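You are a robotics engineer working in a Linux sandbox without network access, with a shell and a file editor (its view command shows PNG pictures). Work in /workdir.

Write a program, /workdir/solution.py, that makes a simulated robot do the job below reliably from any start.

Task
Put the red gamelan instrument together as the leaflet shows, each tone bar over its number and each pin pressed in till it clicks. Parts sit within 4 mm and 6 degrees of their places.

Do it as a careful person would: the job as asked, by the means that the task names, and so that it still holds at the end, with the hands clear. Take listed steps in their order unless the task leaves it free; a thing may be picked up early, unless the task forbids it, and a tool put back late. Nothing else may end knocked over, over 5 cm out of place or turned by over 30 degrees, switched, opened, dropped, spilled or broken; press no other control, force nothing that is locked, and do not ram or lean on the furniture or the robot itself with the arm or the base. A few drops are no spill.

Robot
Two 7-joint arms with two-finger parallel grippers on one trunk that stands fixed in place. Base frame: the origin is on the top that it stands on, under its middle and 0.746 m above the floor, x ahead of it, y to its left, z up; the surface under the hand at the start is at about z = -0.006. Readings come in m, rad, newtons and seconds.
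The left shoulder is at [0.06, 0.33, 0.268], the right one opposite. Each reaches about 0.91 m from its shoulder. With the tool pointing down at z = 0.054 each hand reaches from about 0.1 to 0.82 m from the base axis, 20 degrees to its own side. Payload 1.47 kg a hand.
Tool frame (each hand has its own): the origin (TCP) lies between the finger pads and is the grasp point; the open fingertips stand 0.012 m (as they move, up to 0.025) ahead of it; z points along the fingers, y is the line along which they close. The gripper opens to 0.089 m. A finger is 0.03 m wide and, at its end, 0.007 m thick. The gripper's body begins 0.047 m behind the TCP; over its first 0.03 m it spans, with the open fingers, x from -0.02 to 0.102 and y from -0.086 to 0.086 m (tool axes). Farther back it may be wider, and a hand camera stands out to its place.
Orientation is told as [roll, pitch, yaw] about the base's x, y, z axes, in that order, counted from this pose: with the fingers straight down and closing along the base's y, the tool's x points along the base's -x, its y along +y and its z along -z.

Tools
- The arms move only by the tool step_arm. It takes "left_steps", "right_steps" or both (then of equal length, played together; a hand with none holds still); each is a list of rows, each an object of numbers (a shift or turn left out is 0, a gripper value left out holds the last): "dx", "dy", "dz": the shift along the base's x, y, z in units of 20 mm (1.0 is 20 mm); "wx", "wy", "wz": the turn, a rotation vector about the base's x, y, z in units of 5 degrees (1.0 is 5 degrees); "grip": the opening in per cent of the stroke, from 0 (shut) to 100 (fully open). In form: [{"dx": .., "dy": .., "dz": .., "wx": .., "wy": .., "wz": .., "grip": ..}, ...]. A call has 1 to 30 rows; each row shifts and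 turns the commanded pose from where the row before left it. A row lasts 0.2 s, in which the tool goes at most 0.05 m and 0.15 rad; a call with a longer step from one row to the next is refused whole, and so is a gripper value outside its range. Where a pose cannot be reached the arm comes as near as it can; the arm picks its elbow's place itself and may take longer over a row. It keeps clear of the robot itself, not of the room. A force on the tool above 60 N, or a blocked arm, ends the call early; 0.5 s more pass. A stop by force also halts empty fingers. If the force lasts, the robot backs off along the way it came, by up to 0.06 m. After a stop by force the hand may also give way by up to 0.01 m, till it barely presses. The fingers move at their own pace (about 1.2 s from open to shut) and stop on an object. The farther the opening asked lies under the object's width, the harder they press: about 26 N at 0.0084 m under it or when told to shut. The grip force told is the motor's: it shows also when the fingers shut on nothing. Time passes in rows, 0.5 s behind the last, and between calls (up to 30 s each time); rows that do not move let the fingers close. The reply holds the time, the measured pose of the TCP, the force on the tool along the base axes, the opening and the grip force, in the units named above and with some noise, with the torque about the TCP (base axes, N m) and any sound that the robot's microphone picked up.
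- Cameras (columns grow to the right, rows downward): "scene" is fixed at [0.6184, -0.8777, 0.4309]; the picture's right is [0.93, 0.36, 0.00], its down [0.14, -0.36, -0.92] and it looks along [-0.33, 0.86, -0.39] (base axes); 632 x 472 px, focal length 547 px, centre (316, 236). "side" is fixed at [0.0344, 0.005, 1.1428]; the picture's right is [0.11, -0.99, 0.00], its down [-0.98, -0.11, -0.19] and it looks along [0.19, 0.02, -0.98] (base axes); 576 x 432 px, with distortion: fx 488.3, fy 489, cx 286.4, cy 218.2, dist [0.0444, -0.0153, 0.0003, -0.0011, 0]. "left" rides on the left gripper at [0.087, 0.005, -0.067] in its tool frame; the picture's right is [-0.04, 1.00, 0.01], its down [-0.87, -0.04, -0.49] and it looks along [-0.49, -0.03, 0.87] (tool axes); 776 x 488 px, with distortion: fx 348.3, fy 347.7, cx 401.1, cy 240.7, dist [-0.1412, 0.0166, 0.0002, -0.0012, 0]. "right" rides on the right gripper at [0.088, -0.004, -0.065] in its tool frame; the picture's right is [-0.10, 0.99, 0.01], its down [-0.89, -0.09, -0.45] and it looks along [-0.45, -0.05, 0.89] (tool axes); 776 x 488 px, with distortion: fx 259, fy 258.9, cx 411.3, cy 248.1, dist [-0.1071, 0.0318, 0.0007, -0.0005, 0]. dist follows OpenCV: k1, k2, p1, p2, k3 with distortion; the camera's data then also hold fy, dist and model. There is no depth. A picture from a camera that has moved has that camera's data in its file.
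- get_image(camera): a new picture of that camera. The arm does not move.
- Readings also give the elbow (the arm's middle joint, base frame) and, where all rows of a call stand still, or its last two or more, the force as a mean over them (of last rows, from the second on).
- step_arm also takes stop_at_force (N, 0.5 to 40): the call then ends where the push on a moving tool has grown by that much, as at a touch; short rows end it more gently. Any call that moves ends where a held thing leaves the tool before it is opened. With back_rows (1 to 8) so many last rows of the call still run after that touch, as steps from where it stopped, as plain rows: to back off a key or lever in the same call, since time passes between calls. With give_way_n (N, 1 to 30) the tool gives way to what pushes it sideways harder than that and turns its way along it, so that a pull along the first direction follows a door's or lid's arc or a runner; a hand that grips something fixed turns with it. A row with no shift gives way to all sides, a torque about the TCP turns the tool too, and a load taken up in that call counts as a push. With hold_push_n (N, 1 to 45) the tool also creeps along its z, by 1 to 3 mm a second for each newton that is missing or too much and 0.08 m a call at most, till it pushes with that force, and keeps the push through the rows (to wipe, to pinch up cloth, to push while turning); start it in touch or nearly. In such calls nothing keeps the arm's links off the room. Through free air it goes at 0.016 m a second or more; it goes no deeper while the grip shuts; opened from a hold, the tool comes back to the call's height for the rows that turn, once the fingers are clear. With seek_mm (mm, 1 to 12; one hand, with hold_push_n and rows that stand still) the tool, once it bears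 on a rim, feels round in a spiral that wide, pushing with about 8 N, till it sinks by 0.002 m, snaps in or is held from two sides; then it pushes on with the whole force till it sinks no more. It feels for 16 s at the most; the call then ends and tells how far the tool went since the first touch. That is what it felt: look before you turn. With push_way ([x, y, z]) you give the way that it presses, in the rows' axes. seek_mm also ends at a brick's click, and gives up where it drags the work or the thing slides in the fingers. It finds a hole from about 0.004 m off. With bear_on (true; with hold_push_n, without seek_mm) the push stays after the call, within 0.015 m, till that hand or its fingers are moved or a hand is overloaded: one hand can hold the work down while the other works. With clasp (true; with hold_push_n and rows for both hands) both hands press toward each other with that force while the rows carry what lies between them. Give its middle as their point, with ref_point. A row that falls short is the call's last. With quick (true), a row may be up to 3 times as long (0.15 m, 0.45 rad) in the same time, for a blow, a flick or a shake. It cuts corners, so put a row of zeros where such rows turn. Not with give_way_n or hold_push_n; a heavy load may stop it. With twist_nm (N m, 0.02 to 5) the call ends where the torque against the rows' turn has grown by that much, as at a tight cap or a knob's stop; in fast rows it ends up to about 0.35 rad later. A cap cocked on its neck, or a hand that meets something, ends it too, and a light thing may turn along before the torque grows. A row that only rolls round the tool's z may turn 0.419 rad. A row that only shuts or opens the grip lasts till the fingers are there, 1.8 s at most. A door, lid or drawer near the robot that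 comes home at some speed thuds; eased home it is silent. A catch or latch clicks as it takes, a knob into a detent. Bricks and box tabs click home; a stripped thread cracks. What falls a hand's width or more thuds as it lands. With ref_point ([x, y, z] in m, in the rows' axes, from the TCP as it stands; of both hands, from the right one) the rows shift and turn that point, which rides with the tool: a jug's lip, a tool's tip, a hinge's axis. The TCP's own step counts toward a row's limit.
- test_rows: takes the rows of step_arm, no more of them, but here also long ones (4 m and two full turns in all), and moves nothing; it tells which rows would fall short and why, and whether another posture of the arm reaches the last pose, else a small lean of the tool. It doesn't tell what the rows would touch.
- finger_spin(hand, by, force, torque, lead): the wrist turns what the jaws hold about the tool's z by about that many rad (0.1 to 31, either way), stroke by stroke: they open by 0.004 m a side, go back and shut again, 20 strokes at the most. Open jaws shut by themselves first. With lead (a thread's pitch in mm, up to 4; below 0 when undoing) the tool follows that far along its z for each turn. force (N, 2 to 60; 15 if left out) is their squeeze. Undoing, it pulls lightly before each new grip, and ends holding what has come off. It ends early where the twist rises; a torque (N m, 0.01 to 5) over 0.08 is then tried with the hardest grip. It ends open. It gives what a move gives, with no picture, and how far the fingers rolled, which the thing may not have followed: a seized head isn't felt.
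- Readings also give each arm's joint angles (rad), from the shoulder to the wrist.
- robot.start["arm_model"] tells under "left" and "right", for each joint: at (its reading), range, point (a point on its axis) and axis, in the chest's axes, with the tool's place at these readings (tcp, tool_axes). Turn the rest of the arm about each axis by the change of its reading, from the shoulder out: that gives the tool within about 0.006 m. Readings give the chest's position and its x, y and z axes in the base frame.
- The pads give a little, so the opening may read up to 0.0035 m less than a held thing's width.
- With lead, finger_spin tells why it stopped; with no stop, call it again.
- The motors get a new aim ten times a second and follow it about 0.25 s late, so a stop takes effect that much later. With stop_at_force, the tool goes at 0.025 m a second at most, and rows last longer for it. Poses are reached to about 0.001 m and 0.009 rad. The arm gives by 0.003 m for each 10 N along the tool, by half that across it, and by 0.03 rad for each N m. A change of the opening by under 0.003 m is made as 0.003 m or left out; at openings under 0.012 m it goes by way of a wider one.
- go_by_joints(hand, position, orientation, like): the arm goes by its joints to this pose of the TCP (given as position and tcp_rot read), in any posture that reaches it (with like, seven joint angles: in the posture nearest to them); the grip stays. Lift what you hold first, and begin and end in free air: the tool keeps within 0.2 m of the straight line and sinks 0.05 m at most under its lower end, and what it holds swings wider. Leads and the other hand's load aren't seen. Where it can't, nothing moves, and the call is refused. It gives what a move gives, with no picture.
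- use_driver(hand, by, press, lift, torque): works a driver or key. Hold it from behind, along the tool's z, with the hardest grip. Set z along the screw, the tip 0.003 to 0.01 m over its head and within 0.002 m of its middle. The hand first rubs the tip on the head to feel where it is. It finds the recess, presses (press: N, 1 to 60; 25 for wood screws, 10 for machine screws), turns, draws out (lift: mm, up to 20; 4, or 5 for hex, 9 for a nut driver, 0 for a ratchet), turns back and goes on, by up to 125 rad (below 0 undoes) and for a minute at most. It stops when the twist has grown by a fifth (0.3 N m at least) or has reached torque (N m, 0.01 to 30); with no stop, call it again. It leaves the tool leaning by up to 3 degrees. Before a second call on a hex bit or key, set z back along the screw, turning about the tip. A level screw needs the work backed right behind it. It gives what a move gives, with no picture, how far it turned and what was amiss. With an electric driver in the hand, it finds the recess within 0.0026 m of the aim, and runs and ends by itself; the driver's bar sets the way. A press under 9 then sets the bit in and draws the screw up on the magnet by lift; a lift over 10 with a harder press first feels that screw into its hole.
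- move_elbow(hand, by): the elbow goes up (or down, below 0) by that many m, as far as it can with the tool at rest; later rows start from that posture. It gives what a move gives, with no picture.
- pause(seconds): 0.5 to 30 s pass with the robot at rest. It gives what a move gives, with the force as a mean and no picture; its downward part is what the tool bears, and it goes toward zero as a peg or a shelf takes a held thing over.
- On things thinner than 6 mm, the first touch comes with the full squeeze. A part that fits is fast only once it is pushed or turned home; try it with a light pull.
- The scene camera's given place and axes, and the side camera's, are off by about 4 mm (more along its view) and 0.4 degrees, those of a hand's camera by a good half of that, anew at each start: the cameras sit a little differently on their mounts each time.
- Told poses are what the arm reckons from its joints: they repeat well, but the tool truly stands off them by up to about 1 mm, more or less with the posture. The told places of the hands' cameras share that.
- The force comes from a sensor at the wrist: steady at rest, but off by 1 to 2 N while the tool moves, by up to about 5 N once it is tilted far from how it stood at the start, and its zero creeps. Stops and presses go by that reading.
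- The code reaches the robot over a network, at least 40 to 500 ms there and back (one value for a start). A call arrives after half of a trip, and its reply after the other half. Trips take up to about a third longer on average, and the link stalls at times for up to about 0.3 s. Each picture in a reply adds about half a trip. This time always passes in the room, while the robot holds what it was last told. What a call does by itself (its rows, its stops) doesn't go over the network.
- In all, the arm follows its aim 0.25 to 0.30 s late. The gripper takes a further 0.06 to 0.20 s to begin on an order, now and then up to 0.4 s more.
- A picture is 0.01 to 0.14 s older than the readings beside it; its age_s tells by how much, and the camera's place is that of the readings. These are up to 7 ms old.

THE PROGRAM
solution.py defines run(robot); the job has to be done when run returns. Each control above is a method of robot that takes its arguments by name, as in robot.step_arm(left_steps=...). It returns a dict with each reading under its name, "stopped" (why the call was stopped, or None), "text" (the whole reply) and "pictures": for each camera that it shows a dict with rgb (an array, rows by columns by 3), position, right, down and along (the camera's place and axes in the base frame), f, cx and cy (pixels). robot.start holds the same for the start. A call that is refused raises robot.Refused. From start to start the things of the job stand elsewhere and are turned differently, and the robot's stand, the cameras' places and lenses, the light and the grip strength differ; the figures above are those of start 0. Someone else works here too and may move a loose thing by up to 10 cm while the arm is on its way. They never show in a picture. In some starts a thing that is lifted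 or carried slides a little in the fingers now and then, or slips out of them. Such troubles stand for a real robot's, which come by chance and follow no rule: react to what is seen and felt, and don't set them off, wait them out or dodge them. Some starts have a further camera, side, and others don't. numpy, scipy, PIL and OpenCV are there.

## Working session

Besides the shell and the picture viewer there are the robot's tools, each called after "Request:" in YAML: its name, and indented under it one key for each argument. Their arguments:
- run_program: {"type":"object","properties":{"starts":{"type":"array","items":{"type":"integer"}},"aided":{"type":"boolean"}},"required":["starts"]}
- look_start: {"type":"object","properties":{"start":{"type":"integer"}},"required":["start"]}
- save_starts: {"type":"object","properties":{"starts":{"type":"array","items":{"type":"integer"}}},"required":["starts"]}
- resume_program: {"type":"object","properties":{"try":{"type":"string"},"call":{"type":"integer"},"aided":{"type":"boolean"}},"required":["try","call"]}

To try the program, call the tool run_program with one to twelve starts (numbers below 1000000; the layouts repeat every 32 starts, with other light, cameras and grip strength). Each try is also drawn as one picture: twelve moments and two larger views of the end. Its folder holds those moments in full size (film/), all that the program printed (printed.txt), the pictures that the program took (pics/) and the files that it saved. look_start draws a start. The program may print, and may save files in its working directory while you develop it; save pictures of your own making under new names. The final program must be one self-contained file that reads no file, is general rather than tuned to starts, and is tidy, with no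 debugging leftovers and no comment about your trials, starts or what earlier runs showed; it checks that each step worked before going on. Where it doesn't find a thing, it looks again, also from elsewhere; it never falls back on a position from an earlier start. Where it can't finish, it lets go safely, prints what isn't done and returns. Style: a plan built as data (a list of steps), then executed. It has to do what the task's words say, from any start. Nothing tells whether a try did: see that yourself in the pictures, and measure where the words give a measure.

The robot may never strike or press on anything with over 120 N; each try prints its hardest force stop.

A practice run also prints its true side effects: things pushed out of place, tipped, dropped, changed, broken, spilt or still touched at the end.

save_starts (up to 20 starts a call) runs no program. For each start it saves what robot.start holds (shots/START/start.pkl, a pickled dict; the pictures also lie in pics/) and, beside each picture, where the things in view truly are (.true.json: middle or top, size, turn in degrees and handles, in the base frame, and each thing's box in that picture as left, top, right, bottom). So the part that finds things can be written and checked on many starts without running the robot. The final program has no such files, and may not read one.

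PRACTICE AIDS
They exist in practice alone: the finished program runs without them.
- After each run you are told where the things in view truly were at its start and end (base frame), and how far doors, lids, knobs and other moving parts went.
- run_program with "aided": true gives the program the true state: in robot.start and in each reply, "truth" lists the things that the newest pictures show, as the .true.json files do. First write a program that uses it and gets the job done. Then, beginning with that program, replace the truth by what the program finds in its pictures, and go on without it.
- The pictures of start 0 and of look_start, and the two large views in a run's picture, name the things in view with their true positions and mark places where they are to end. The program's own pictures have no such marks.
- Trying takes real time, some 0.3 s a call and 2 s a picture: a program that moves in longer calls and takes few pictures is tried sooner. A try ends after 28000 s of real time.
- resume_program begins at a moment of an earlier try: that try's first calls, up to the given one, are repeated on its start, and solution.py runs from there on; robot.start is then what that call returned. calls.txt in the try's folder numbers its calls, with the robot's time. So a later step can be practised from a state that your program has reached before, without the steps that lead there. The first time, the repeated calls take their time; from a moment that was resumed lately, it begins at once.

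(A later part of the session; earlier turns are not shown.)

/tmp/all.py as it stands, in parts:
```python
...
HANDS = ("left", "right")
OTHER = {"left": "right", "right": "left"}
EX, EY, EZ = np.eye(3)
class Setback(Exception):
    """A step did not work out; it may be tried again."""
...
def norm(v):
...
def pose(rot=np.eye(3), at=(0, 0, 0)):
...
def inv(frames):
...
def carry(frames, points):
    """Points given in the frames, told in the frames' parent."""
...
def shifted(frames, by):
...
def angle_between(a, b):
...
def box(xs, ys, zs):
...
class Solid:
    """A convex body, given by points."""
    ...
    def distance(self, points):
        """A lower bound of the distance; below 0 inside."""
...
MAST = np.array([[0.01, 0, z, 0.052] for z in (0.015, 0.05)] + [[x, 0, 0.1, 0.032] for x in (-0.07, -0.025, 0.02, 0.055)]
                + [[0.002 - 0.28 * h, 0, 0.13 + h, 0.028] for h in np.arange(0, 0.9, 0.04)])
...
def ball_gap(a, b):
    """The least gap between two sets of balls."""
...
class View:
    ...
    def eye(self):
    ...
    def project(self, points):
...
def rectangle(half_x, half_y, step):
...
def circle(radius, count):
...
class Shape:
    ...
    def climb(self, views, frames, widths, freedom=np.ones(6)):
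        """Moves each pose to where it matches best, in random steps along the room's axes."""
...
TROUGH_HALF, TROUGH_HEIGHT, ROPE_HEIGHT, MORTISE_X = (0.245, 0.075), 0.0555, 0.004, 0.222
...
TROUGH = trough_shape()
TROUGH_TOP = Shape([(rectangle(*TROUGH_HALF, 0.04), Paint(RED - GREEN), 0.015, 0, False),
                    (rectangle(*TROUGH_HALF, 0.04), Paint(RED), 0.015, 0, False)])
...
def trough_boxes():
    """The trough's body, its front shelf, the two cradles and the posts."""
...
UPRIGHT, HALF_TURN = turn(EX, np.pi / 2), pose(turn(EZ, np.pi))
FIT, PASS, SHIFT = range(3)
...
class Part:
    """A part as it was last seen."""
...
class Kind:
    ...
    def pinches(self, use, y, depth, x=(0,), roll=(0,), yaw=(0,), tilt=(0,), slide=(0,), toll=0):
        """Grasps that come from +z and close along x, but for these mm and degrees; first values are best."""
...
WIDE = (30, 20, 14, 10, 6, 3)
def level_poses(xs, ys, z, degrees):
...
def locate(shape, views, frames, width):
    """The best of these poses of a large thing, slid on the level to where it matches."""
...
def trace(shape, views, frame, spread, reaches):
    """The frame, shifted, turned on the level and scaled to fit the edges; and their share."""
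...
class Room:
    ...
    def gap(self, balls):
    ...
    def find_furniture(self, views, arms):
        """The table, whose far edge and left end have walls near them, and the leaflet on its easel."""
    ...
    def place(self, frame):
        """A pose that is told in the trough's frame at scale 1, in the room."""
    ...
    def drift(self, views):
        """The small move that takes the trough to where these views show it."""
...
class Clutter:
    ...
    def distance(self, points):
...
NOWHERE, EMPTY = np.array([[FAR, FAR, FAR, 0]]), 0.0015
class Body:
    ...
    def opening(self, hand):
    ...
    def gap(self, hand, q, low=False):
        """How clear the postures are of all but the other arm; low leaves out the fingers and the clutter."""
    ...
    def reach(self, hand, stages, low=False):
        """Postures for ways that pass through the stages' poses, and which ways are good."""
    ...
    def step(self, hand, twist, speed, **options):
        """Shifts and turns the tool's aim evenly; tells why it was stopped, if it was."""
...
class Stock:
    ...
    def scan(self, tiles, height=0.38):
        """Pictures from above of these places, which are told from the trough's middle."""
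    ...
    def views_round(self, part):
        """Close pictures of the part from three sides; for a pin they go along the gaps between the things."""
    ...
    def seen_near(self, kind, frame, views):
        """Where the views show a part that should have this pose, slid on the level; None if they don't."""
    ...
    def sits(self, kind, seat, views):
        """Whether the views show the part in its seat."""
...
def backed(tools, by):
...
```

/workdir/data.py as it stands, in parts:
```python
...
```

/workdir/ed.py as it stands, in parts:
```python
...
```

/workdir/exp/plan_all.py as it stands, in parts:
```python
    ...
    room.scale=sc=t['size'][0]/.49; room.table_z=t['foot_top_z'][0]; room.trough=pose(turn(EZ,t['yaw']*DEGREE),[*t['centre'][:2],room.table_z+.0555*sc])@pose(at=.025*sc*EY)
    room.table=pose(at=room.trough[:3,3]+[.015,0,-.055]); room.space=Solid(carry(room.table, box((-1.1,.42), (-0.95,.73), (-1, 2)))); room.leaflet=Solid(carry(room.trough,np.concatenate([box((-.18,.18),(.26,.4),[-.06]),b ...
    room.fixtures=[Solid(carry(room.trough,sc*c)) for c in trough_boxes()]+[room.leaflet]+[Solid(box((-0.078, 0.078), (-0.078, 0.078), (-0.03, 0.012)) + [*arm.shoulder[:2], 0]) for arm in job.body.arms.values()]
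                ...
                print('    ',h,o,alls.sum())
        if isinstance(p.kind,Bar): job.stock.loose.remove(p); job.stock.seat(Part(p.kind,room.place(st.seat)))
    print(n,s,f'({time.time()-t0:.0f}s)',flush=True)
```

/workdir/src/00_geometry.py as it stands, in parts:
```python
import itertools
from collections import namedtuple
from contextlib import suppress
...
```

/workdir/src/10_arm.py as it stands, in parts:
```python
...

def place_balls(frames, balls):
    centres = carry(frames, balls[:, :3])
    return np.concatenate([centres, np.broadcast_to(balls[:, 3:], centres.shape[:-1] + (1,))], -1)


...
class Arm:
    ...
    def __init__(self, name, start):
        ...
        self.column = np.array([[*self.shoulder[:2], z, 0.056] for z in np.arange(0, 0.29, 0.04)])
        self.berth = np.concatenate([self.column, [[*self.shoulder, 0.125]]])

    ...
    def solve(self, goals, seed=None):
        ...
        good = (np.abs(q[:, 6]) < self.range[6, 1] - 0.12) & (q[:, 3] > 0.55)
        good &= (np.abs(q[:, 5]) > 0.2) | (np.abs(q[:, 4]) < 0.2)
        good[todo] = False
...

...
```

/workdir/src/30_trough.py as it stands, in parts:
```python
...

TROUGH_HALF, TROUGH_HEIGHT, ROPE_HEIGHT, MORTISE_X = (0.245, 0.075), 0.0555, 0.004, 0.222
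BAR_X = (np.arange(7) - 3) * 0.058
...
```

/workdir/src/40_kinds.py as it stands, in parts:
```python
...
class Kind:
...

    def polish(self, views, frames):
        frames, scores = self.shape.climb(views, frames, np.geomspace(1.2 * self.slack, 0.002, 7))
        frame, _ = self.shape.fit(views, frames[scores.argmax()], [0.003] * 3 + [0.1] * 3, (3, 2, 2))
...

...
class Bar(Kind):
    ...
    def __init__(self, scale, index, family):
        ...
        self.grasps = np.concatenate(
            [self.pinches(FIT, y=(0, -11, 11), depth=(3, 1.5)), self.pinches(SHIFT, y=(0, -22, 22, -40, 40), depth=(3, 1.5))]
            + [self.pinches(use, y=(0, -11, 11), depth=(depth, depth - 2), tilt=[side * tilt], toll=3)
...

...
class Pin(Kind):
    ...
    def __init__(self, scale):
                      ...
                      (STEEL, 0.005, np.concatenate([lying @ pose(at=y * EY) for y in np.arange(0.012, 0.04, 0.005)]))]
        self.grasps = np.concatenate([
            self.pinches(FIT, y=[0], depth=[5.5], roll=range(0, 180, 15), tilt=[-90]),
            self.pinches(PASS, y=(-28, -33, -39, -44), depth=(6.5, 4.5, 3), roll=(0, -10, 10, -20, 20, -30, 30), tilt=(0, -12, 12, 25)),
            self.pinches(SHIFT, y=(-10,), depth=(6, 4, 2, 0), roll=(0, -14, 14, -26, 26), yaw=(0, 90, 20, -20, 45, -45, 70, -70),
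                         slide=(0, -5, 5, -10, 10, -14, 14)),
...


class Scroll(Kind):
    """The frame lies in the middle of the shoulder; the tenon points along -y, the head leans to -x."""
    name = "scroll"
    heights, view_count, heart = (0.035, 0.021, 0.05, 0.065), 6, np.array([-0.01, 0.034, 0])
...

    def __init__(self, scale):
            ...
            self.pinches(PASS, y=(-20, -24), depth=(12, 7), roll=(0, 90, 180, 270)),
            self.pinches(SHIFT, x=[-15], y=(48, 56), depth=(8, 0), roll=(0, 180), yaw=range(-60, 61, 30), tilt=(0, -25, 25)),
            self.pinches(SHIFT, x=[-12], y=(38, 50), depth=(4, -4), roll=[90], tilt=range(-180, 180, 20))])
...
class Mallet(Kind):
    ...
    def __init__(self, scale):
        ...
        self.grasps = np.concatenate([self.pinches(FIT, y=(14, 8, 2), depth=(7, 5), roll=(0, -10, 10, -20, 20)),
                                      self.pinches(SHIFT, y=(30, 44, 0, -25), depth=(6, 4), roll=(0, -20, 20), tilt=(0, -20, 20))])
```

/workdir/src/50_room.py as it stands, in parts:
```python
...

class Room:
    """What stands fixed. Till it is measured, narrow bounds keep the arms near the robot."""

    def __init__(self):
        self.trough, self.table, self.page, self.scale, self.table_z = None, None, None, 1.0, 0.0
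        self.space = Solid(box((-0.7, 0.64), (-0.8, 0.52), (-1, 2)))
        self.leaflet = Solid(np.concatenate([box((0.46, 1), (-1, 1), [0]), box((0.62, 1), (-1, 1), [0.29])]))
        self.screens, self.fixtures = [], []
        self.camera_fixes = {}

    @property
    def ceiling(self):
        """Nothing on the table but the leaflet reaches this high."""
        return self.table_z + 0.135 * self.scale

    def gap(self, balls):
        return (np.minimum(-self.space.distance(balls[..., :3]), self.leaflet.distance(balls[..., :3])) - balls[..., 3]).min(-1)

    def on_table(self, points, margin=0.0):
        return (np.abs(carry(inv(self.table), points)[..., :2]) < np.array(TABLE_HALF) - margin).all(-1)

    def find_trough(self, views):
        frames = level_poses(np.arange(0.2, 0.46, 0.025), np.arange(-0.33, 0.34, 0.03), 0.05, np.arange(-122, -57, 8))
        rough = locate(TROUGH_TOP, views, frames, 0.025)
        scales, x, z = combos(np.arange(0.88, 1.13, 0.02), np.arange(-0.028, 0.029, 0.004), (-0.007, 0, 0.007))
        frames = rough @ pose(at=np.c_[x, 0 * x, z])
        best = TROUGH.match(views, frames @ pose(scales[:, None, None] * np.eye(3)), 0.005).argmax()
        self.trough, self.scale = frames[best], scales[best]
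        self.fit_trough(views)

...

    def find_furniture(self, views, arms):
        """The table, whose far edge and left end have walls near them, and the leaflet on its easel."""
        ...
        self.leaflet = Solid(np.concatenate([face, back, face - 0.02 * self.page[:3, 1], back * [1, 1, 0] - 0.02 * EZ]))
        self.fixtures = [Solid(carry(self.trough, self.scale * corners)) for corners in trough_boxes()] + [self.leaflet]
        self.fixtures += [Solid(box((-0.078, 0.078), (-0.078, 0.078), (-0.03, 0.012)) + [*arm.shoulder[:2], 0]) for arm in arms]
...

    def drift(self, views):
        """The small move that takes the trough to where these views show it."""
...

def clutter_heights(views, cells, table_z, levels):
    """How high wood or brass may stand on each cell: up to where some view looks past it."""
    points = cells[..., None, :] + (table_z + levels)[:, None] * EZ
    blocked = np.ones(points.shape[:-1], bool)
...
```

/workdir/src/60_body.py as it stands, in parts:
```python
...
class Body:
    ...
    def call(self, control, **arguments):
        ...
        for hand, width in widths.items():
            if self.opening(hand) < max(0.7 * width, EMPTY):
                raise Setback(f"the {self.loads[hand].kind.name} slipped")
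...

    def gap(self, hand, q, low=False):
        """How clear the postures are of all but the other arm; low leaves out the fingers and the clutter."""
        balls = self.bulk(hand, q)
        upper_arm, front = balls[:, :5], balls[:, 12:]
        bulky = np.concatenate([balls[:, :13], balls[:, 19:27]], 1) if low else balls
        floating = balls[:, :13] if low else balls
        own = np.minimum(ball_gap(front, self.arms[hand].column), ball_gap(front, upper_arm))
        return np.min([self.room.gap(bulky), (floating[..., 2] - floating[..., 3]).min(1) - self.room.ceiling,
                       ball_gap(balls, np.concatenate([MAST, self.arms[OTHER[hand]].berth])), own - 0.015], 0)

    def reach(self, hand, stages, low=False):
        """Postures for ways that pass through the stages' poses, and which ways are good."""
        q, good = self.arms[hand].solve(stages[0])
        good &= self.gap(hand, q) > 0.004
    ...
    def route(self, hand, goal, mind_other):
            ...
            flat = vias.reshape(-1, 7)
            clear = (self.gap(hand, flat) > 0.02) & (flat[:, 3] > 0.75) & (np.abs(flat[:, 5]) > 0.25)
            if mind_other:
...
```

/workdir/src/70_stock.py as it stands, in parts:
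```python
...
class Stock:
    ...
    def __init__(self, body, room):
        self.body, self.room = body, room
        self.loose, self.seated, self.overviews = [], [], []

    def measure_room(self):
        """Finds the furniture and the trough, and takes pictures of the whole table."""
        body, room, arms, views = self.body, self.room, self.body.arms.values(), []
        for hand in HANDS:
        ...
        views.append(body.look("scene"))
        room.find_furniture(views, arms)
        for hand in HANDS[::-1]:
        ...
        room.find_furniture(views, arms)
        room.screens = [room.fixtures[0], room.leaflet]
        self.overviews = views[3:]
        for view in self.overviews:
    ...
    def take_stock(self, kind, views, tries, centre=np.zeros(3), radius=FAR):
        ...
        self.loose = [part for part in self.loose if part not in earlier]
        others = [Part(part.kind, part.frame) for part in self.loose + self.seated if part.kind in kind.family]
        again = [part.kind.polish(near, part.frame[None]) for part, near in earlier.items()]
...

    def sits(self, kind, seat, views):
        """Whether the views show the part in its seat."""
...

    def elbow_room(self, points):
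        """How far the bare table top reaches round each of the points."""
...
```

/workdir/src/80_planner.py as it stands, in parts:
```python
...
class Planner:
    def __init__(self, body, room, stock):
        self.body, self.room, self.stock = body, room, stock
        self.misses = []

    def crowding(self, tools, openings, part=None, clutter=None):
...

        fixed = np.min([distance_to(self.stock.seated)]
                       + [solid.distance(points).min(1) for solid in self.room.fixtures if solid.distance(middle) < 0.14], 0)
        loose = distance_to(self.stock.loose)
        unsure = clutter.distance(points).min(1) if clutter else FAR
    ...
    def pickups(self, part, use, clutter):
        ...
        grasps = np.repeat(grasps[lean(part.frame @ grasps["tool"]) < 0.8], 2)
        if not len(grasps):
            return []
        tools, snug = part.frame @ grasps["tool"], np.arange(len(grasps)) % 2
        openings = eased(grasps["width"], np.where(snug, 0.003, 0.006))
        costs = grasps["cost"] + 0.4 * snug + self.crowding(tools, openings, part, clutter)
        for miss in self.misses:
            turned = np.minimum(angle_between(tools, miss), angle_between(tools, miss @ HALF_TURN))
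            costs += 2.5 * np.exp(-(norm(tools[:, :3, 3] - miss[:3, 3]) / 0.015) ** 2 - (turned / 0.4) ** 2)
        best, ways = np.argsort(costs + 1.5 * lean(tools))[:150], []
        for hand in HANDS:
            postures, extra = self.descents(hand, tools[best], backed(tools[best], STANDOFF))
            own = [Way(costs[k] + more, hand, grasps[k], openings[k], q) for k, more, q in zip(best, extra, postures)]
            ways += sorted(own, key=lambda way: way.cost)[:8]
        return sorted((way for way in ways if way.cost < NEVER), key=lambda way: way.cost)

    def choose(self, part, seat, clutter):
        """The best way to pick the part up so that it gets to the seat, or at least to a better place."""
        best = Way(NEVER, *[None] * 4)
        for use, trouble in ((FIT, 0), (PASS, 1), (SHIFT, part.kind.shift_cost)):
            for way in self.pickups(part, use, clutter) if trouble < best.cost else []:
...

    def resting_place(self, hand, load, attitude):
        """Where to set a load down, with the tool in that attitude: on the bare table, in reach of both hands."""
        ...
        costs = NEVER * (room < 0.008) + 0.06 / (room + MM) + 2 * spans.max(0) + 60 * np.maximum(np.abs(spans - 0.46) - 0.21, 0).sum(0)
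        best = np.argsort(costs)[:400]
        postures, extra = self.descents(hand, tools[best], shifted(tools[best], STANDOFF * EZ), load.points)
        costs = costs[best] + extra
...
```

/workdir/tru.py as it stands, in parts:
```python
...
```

View /workdir/v/a.png

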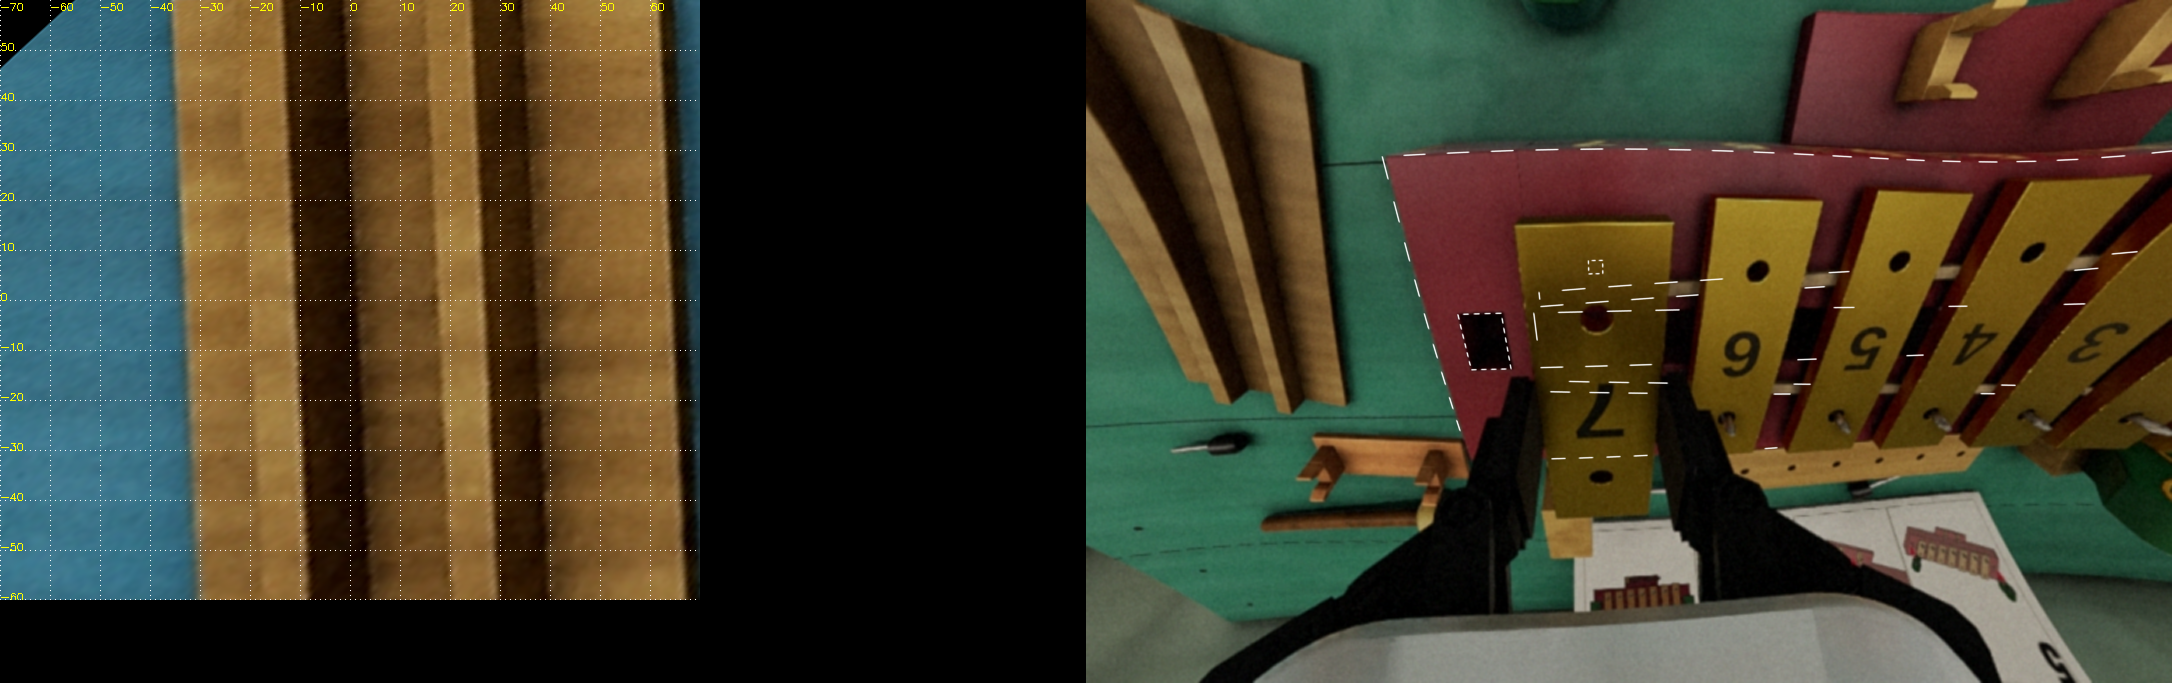

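```bash
cd /workdir && cat > /tmp/e.py <<'E'
from ed import *
# ---- room
span('room','class Room:','    def gap(','''class Room:
    """The furniture, and the trough with what is fitted to it. Till they are measured, narrow bounds hold."""

    def __init__(self):
        self.trough, self.table, self.page, self.scale, self.table_z = None, None, None, 1.0, 0.0
        self.space = Solid(box((-0.7, 0.64), (-0.8, 0.52), (-1, 2)))
        self.leaflet = Solid(np.concatenate([box((0.46, 1), (-1, 1), [0]), box((0.62, 1), (-1, 1), [0.29])]))
        self.camera_fixes, self.fitted = {}, {}

    @property
    def ceiling(self):
        """Nothing on the table but the leaflet reaches this high."""
        return self.table_z + 0.135 * self.scale

    @property
    def seated(self):
        return [Part(step.kind, self.place(step.seat)) for step in self.fitted.values()]

    @property
    def fixtures(self):
        return [self.leaflet] + [Solid(carry(self.trough, self.scale * corners)) for corners in trough_boxes()]

    @property
    def screens(self):
        """The solids that hide things from the cameras, once these are calibrated."""
        tops = [Solid(np.concatenate([part.corners, part.corners + 0.003 * EZ])) for part in self.seated]
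        return self.fixtures[:2] + tops if self.camera_fixes else []

''')
sub('room',"def find_furniture(self, views, arms):","def find_furniture(self, views):")
span('room',"        self.fixtures = [Solid(carry(self.trough","\n    def place","")
span('room',"    def drift(","\n\ndef clutter_heights",'''    def follow_trough(self, views, reach=0.0):
        """Takes the trough to be where these views show it: about where it was, or within reach of that."""
        size, height = pose(self.scale * np.eye(3)), self.table_z + TROUGH_HEIGHT * self.scale
        frame = shifted(self.trough, (height - self.trough[2, 3]) * EZ) @ size
        if reach:
            near = np.arange(-reach, reach, 0.02)
            frame = locate(TROUGH_TOP, views, frame @ level_poses(near, near, 0, range(-30, 31, 6)), 0.02)
            frame, _ = trace(TROUGH, views, frame, (0.01, 0.01, 1e-5, 0.03, 1e-5), WIDE[2:])
        seen, share = trace(TROUGH, views, frame, (0.002, 0.002, 0.001, 0.005, 1e-5), (8, 5, 3, 2))
        if share < 0.4:
            raise Setback("the trough is not where it was")
        self.trough = seen @ inv(size)
''')
# ---- stock
sub('stock',"self.loose, self.seated, self.overviews = [], [], []","self.loose, self.overviews = [], []")
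sub('stock',"body, room, arms, views = self.body, self.room, self.body.arms.values(), []","body, room, views = self.body, self.room, []")
sub('stock',"find_furniture(views, arms)","find_furniture(views)",2)
sub('stock',"        room.screens = [room.fixtures[0], room.leaflet]\n","")
sub('stock',"self.loose + self.seated","self.loose + self.room.seated")
span('stock',"    def sits(","    def elbow_room",'''    def sits(self, step, views):
        """Whether the views show the step's part in its seat; a pin need not be pressed home yet."""
        self.room.follow_trough(views)
        kind, seat = step.kind, self.room.place(step.seat)
        if step.pinned:
            frames, scores = kind.shape.climb(views, shifted(seat, box([0], [0], (0, 0.007, 0.014))), [0.002] * 4)
            return scores.max() > kind.enough and norm(frames[scores.argmax(), :3, 3] - seat[:3, 3]) < PIN_ENGAGED * kind.scale
        seen = self.seen_near(kind, seat, views)
        return seen is not None and norm(carry(seen - seat, kind.points)).max() < 0.0045

    def inspect(self, step):
        """The same, from new pictures all round the seat; a trough that has been moved is found again."""
        views = self.views_round(Part(step.kind, self.room.place(step.seat)))
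        with suppress(Setback):
            return self.sits(step, views)
        self.room.follow_trough(self.scan(box([0], (-0.12, 0, 0.12), [0]), 0.45), 0.13)
        return self.sits(step, self.views_round(Part(step.kind, self.room.place(step.seat))))

''')
sub('trough',"TROUGH_HALF, TROUGH_HEIGHT, ROPE_HEIGHT, MORTISE_X = (0.245, 0.075), 0.0555, 0.004, 0.222","TROUGH_HALF, TROUGH_HEIGHT, MORTISE_X, PIN_ENGAGED = (0.245, 0.075), 0.0555, 0.222, 0.018")
# ---- body
sub('body','''            if self.opening(hand) < max(0.7 * width, EMPTY):''','''            if self.opening(hand) < max(0.7 * width, EMPTY) or f"({hand} hand): the held thing left" in (self.now["stopped"] or ""):''')
span('body',"        upper_arm, front = balls","    def reach(",'''        floating = balls[:, :13] if low else balls
        if low:
            balls = np.concatenate([balls[:, :13], balls[:, 19:27]], 1)
        own = np.minimum(ball_gap(balls[:, 12:], self.arms[hand].column), ball_gap(balls[:, 12:], balls[:, :5]))
        return np.min([self.room.gap(balls), (floating[..., 2] - floating[..., 3]).min(1) - self.room.ceiling,
                       ball_gap(balls, np.concatenate([MAST, self.arms[OTHER[hand]].berth])), own - (0.008 if low else 0.015)], 0)

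''')
sub('body',"(flat[:, 3] > 0.75) & (np.abs(flat[:, 5]) > 0.25)","(flat[:, 3] > 0.75) & (np.abs(flat[:, 5]) > 0.35)")
sub('arm',"(np.abs(q[:, 5]) > 0.2) |","(np.abs(q[:, 5]) > 0.3) |")
sub('arm',"        self.berth =","        self.foot = Solid(box((-0.078, 0.078), (-0.078, 0.078), (-0.03, 0.012)) + [*self.shoulder[:2], 0])\n        self.berth =")
# ---- kinds
span('kinds',"            [self.pinches(FIT, y=(0, -11, 11), depth=(3, 1.5))","\n    def polish",'''            [self.pinches(use, y=(0, -11, 11, -22, 22, -33, 33, -44, 44), depth=(4.5, 3)) for use in (FIT, SHIFT)]
            + [self.pinches(use, y=side * np.array([10, 0, 20, -10]), depth=(depth, depth - 1.5), tilt=[side * tilt], toll=4)
               for use in (FIT, SHIFT) for side in (1, -1) for tilt, depth in ((15, 0.5), (28, -3), (40, -6.5))]
            + [self.pinches(SHIFT, y=(-42, 42), depth=[6], roll=(-15, 15, -25, 25), tilt=(0, -15, 15, -30, 30), toll=6)])
''')
span('kinds',"            self.pinches(SHIFT, y=(-10,)","\n\nclass Scroll",'''            self.pinches(SHIFT, y=[-2], depth=(6, 4, 2.5), roll=(0, -14, 14), tilt=(0, -15, 15, -30, 30, -42, 42, -60), slide=slides),
            self.pinches(SHIFT, y=[-8], depth=(6, 4, 2.5), roll=(0, -14, 14, -26, 26), yaw=(20, -20, 45, -45), slide=slides, toll=0.3),
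            self.pinches(SHIFT, y=[-17], depth=(6, 4, 2.5), roll=(0, -14, 14, -26, 26, -38, 38), yaw=(90, 75, 105), slide=slides[:7], toll=1)])
''')
sub('kinds',"""        self.grasps = np.concatenate([
            self.pinches(FIT, y=[0], depth=[5.5]""","""        slides = 0, -5, 5, -10, 10, -13, 13, -17, 17
        self.grasps = np.concatenate([
            self.pinches(FIT, y=[0], depth=[5.5]""")
sub('kinds',"depth=(8, 0), roll=(0, 180), yaw=range(-60, 61, 30), tilt=(0, -25, 25)),","depth=(8, 0), roll=(0, 180, 20, 160, 200, 340),\n                         yaw=(0, -30, 30, -60, 60), tilt=(0, -20, 20, -38, 38)),")
sub('kinds',"roll=(0, -20, 20), tilt=(0, -20, 20))])","roll=(0, -20, 20, -35, 35),\n                                                   tilt=(0, -20, 20, -35, 35))])")
# ---- planner
sub('planner',"        self.misses = []","        self.misses, self.rests = [], []")
span('planner',"        fixed = np.min(","        loose = distance_to",'''        arms = self.body.arms.values()
        solids = [solid for solid in self.room.fixtures + [arm.foot for arm in arms] if solid.distance(middle) < 0.14]
        balls = [ball for ball in np.concatenate([MAST] + [arm.column for arm in arms]) if norm(ball[:3] - middle) < 0.16]
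        fixed = np.min([distance_to(self.room.seated)] + [solid.distance(points).min(1) for solid in solids]
                       + [norm(points - ball[:3]).min(1) - ball[3] for ball in balls], 0)
''')
span('planner',"        if not len(grasps):","    def choose(",'''        tools, snug = part.frame @ grasps["tool"], np.arange(len(grasps)) % 2
        openings = eased(grasps["width"], np.where(snug, 0.003, 0.006))
        costs, ways = grasps["cost"] + 0.4 * snug, []
        for miss in self.misses:
            turned = np.minimum(angle_between(tools, miss), angle_between(tools, miss @ HALF_TURN))
            costs += 2.5 * np.exp(-(norm(tools[:, :3, 3] - miss[:3, 3]) / 0.015) ** 2 - (turned / 0.4) ** 2)
        for batch in np.array_split(np.argsort(costs + 1.5 * lean(tools)), len(costs) // 400 + 1):
            bound = min([way.cost + 5 * (use == FIT) + 0.5 for way in ways], default=NEVER)
            if len(batch) and costs[batch].min() < bound:
                costs[batch] += self.crowding(tools[batch], openings[batch], part, clutter)
            batch = batch[costs[batch] < bound]
            for hand in HANDS if len(batch) else []:
                postures, extra = self.descents(hand, tools[batch], backed(tools[batch], STANDOFF))
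                ways += [Way(costs[k] + more, hand, grasps[k], openings[k], q) for k, more, q in zip(batch, extra, postures) if more < NEVER]
        return sorted(ways, key=lambda way: way.cost)

''')
span('planner',"        best = Way(NEVER","    def resting_place",'''        best, failures = Way(NEVER, *[None] * 4), Counter()
        for use, trouble, patience in ((FIT, 0, 120), (PASS, 1, 6), (SHIFT, part.kind.shift_cost, 1)):
            for way in self.pickups(part, use, clutter) if trouble < best.cost else []:
                cost, hold = way.cost + trouble, (way.hand, part.kind, way.grasp["tool"], way.grasp["width"], seat)
                if cost < best.cost and failures[use, way.hand] < patience:
                    onward = self.landing(*hold).cost if use == FIT else NEVER * (use == PASS and not self.meeting(*hold))
                    failures[use, way.hand] += onward >= NEVER
                    if onward < NEVER and cost + min(onward, 3) < best.cost:
                        best = way._replace(cost=cost + min(onward, 3))
        return best

''')
sub('planner',"        best = np.argsort(costs)[:400]\n","""        for shunned in [MAST[5], *self.rests]:
            costs += 3 * np.exp(-(norm(tools[:, :2, 3] - shunned[:2]) / 0.1) ** 2)
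        best = np.argsort(costs)[:1500]
""")
sub('geometry',"from collections import namedtuple","from collections import Counter, namedtuple")
E
PYTHONPATH=. python3 /tmp/e.py
python3 - <<'E'
s=open('/workdir/exp/plan_all.py').read()
import re
s=re.sub(r"    room.fixtures=.*\n","",s).replace("job.stock.seat(Part(p.kind,room.place(st.seat)))","room.fitted[st.task]=st").replace("box((-.18,.18),(.26,.4)","box((-.12,.12),(.26,.4)").replace("box((-.18,.18),[.41]","box((-.12,.12),[.41]")
open('/workdir/exp/plan_all.py','w').write(s)
E
(WHY=1 ./py exp/plan_all.py $(seq 0 15) > /tmp/a.txt & WHY=1 ./py exp/plan_all.py $(seq 16 31) > /tmp/b.txt; wait); cat /tmp/a.txt /tmp/b.txt
```

```text
0  rF1 lF6/28 rF1 lF1 lF2 lF1 rF6/28 lP1 rF0 rF0 lP1 rP3/20 lP1 rP1 rS8 (12s)
1  lF2 lF1 lF1 lF1 lF1 lF1 rF1 lF0 rP1 rF0 lS4 rP1 lP1 lP2 rP1 (12s)
2  rF1 lF1 rF2 lF1 rF1 rF1 rF1 lP1 rS12 rF3 lP2 lP2/10 lP2 lP3/10 rP2 (18s)
3  lF1 lF1 rF1 rF1 lF1 lF1 lF1 lF0 rP1 rF1 lS4 lP2 lP2/10 lP1 rP1 (15s)
4  lF1 rF1 lF1 lF2 lF1 rF1 rF7/28 lF0 rP1 rF0 lP1 lP2 rP1 rS5 rP1 (12s)
5  lF6/15 lF1 lF1 lF1 lF1 lF1 lF1 lS12 lP1 rF0 rP7 lP4 lP1 rP1 lP2 (17s)
6  rF1 lF1 lF1 rF1 rF1 lF1 lF1 lS12 rS12 rF1 lS4 lP2/10 lP1 lP1 lP1 (17s)
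7  lF6/15 lF1 rF1 rF2 lF1 lF1 rF7/40 lP1 rP1 rF0 rP1 rP1 lP1 rP1 lS6 (14s)
8  lF1 rF1 lF1 lF2 lF1 lF1 rF6/15 lS12 rP1 rF0 lP1 lP1 lP1 rP1 lS5 (13s)
9  rF1 rF1 rF1 lF1 rF6/15 lF6/28 rF1 lF0 rS14/22 rF1 rS6 rP2 rP2 rP1 rP1 (15s)
10  lF1 lF7/28 rF1 rF1 lF2 rF1 lF1 lP1 rF0 rF1 lP1 rS6/15 lP2 rS4 lP1 (12s)
11  lF1 lF1 lF1 lF1 lF1 lF1 rF1 lS12 lP1 rF0 lS6/30 lP2 rS5 lP2 lP2 (15s)
12  lF1 lF1 rF1 lF1 lF1 lF1 lF1 lS12 lP1 rF1/10 lS4 rP1 rP1 rS4 lP1 (11s)
13  rF1 lF1 lF1 rF1 rF1 rF1 rF1 lP1 rF0 rF3 rP1 lP1 rS5 rS8/42 rP3/10 (18s)
14  lF1 rF1 lF1 rS19/25 rF1 rF1 rF2 rF0 rS12 rF0 rP1 lP2/10 lP1 rP1 rP1 (9s)
15  lF1 rF1 lF1 rF1 lF1 lF1 rF1 lS12 rP1 rF0 lP1 lP2 lP1 rP1 lP1 (9s)
16  lF1 rF1 lF6/15 rF1 rF1 lF1 rF1 lF0 rS12 rF0 lP2 rS4 rS4 lP1 lP1 (12s)
17  lF1 rF1 rF1 lF1 lF1 rF1 rF1 lP1 rS15/20 rF0 rP3 lP1 lP4/10 lS5 rP2 (12s)
18  lF1 lF1 lF6/15 lF1 lF1 lF6/15 lF1 lS12 rP1 rF0 lS5 rP2 rP2 lP2 rP2 (11s)
19  rF1 lF8/40 rF1 rF1 rF1 rF1 rF1 lP1 rF0 rF3 lS5 lS4 rP1 rP3/12 rS4 (16s)
20  rF1 lF1 rF1 lF2 lF1 lF7/28 rF1 lS12 rF0 rF0 lP3 lP2 rP2 rP2 lP2 (9s)
21  lF1 rF1 lF1 lF1 rF1 lF1 rF7/28 lP2 rP1 rF0 rP1 lP2 lP2 rP1 lP1 (13s)
22  lF1 lF1 lF1 lF1 rF8/40 rF6/28 lF2 lS12 rS13/10 rF1 rS5 lP2 rP1 lP1 rP1 (14s)
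23  lF1 lF1 lF2 rF1 lF1 lF1 lF1 lS12 rF0 rF1 lP2 lP1 rP4 rP1 lP2 (13s)
  24 <pin [152.518 296.711   2.   ] 1.00> 3768 16
     left ['16 0 0', '14 14 52', '10 10 22'] 0
     right ['1 0 -68', '1 0 -13', '1 0 -14'] 0
24  lF1 lF1 lF1 lF1 lF1 lF1 rF1 lS12 rP1 lF0 rP2 lP2 NONE lP1 lP2/10 (15s)
25  lF1 lF7/28 rF2 rF1 lF1 rS17/15 rF1 lF0 rS12 rF1 lP1 rP1 lP1 rP1 lP3/12 (15s)
26  rF6/15 lF1 rF1 lF1 lF2 lF1 rF1 lS12 rP1 lF1 lS4 lP1 lP4/12 lP4 rP1 (19s)
27  rF1 lF1 lF1 lF6/28 lF1 rF1 rS17/15 lF0 rS12 rF2 lP3/10 rS5/15 lP1 lP1 lP1 (24s)
28  lF2 lF1 rF2 rF1 lF1 rF1 lF1 lS12 rP1 rF1 lS4 rP1 lP1 rP2 lS4 (10s)
29  lF1 rF1 lF1 lF1 lF7/28 rF1 rF7/28 lS13/20 rF0 rF0 lP1 rP1 lS5 rS4 lS5 (17s)
30  rF1 rF2 rF1 rF1 rF1 rF1 rF1 lF0 rF0 rF0 lP1 rP1 rP1 lP1 rP1 (9s)
31  lF1 rF6/15 lF1 rF1 rF7/28 lF1 lF1 lS12 rP1 rF0 lS4 lP1 lP1 rP1 lP1 (14s)
```

```bash
cd /workdir && cat > exp/x.py <<'E'
from dev import *
c=ev('013_start0',7); job=c['job']; r=job.room; print(r.table_z); ims=[]
for v in job.stock.overviews+[raw_view('013_start0',373,job)]:
  for sy in (1,-1):
    p=np.array([.06,.33*sy,.002])
    if (np.abs(v.project(p+[.07,0,0])-v.size/2)<v.size/2-30).all():
        v.depth[:]=9
        im=draw(v,np.concatenate([rectangle(.078,.078,.02)+p,circle(.064,24)+p+[0,0,.012]]),3,(0,0,255)); ims.append(crop(v,im,p+[.04,0,0],.12,3,400))
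mont(ims[-8:],'v/a.png',4)
E
./py exp/x.py
```

```text
-0.005186860977886537
```

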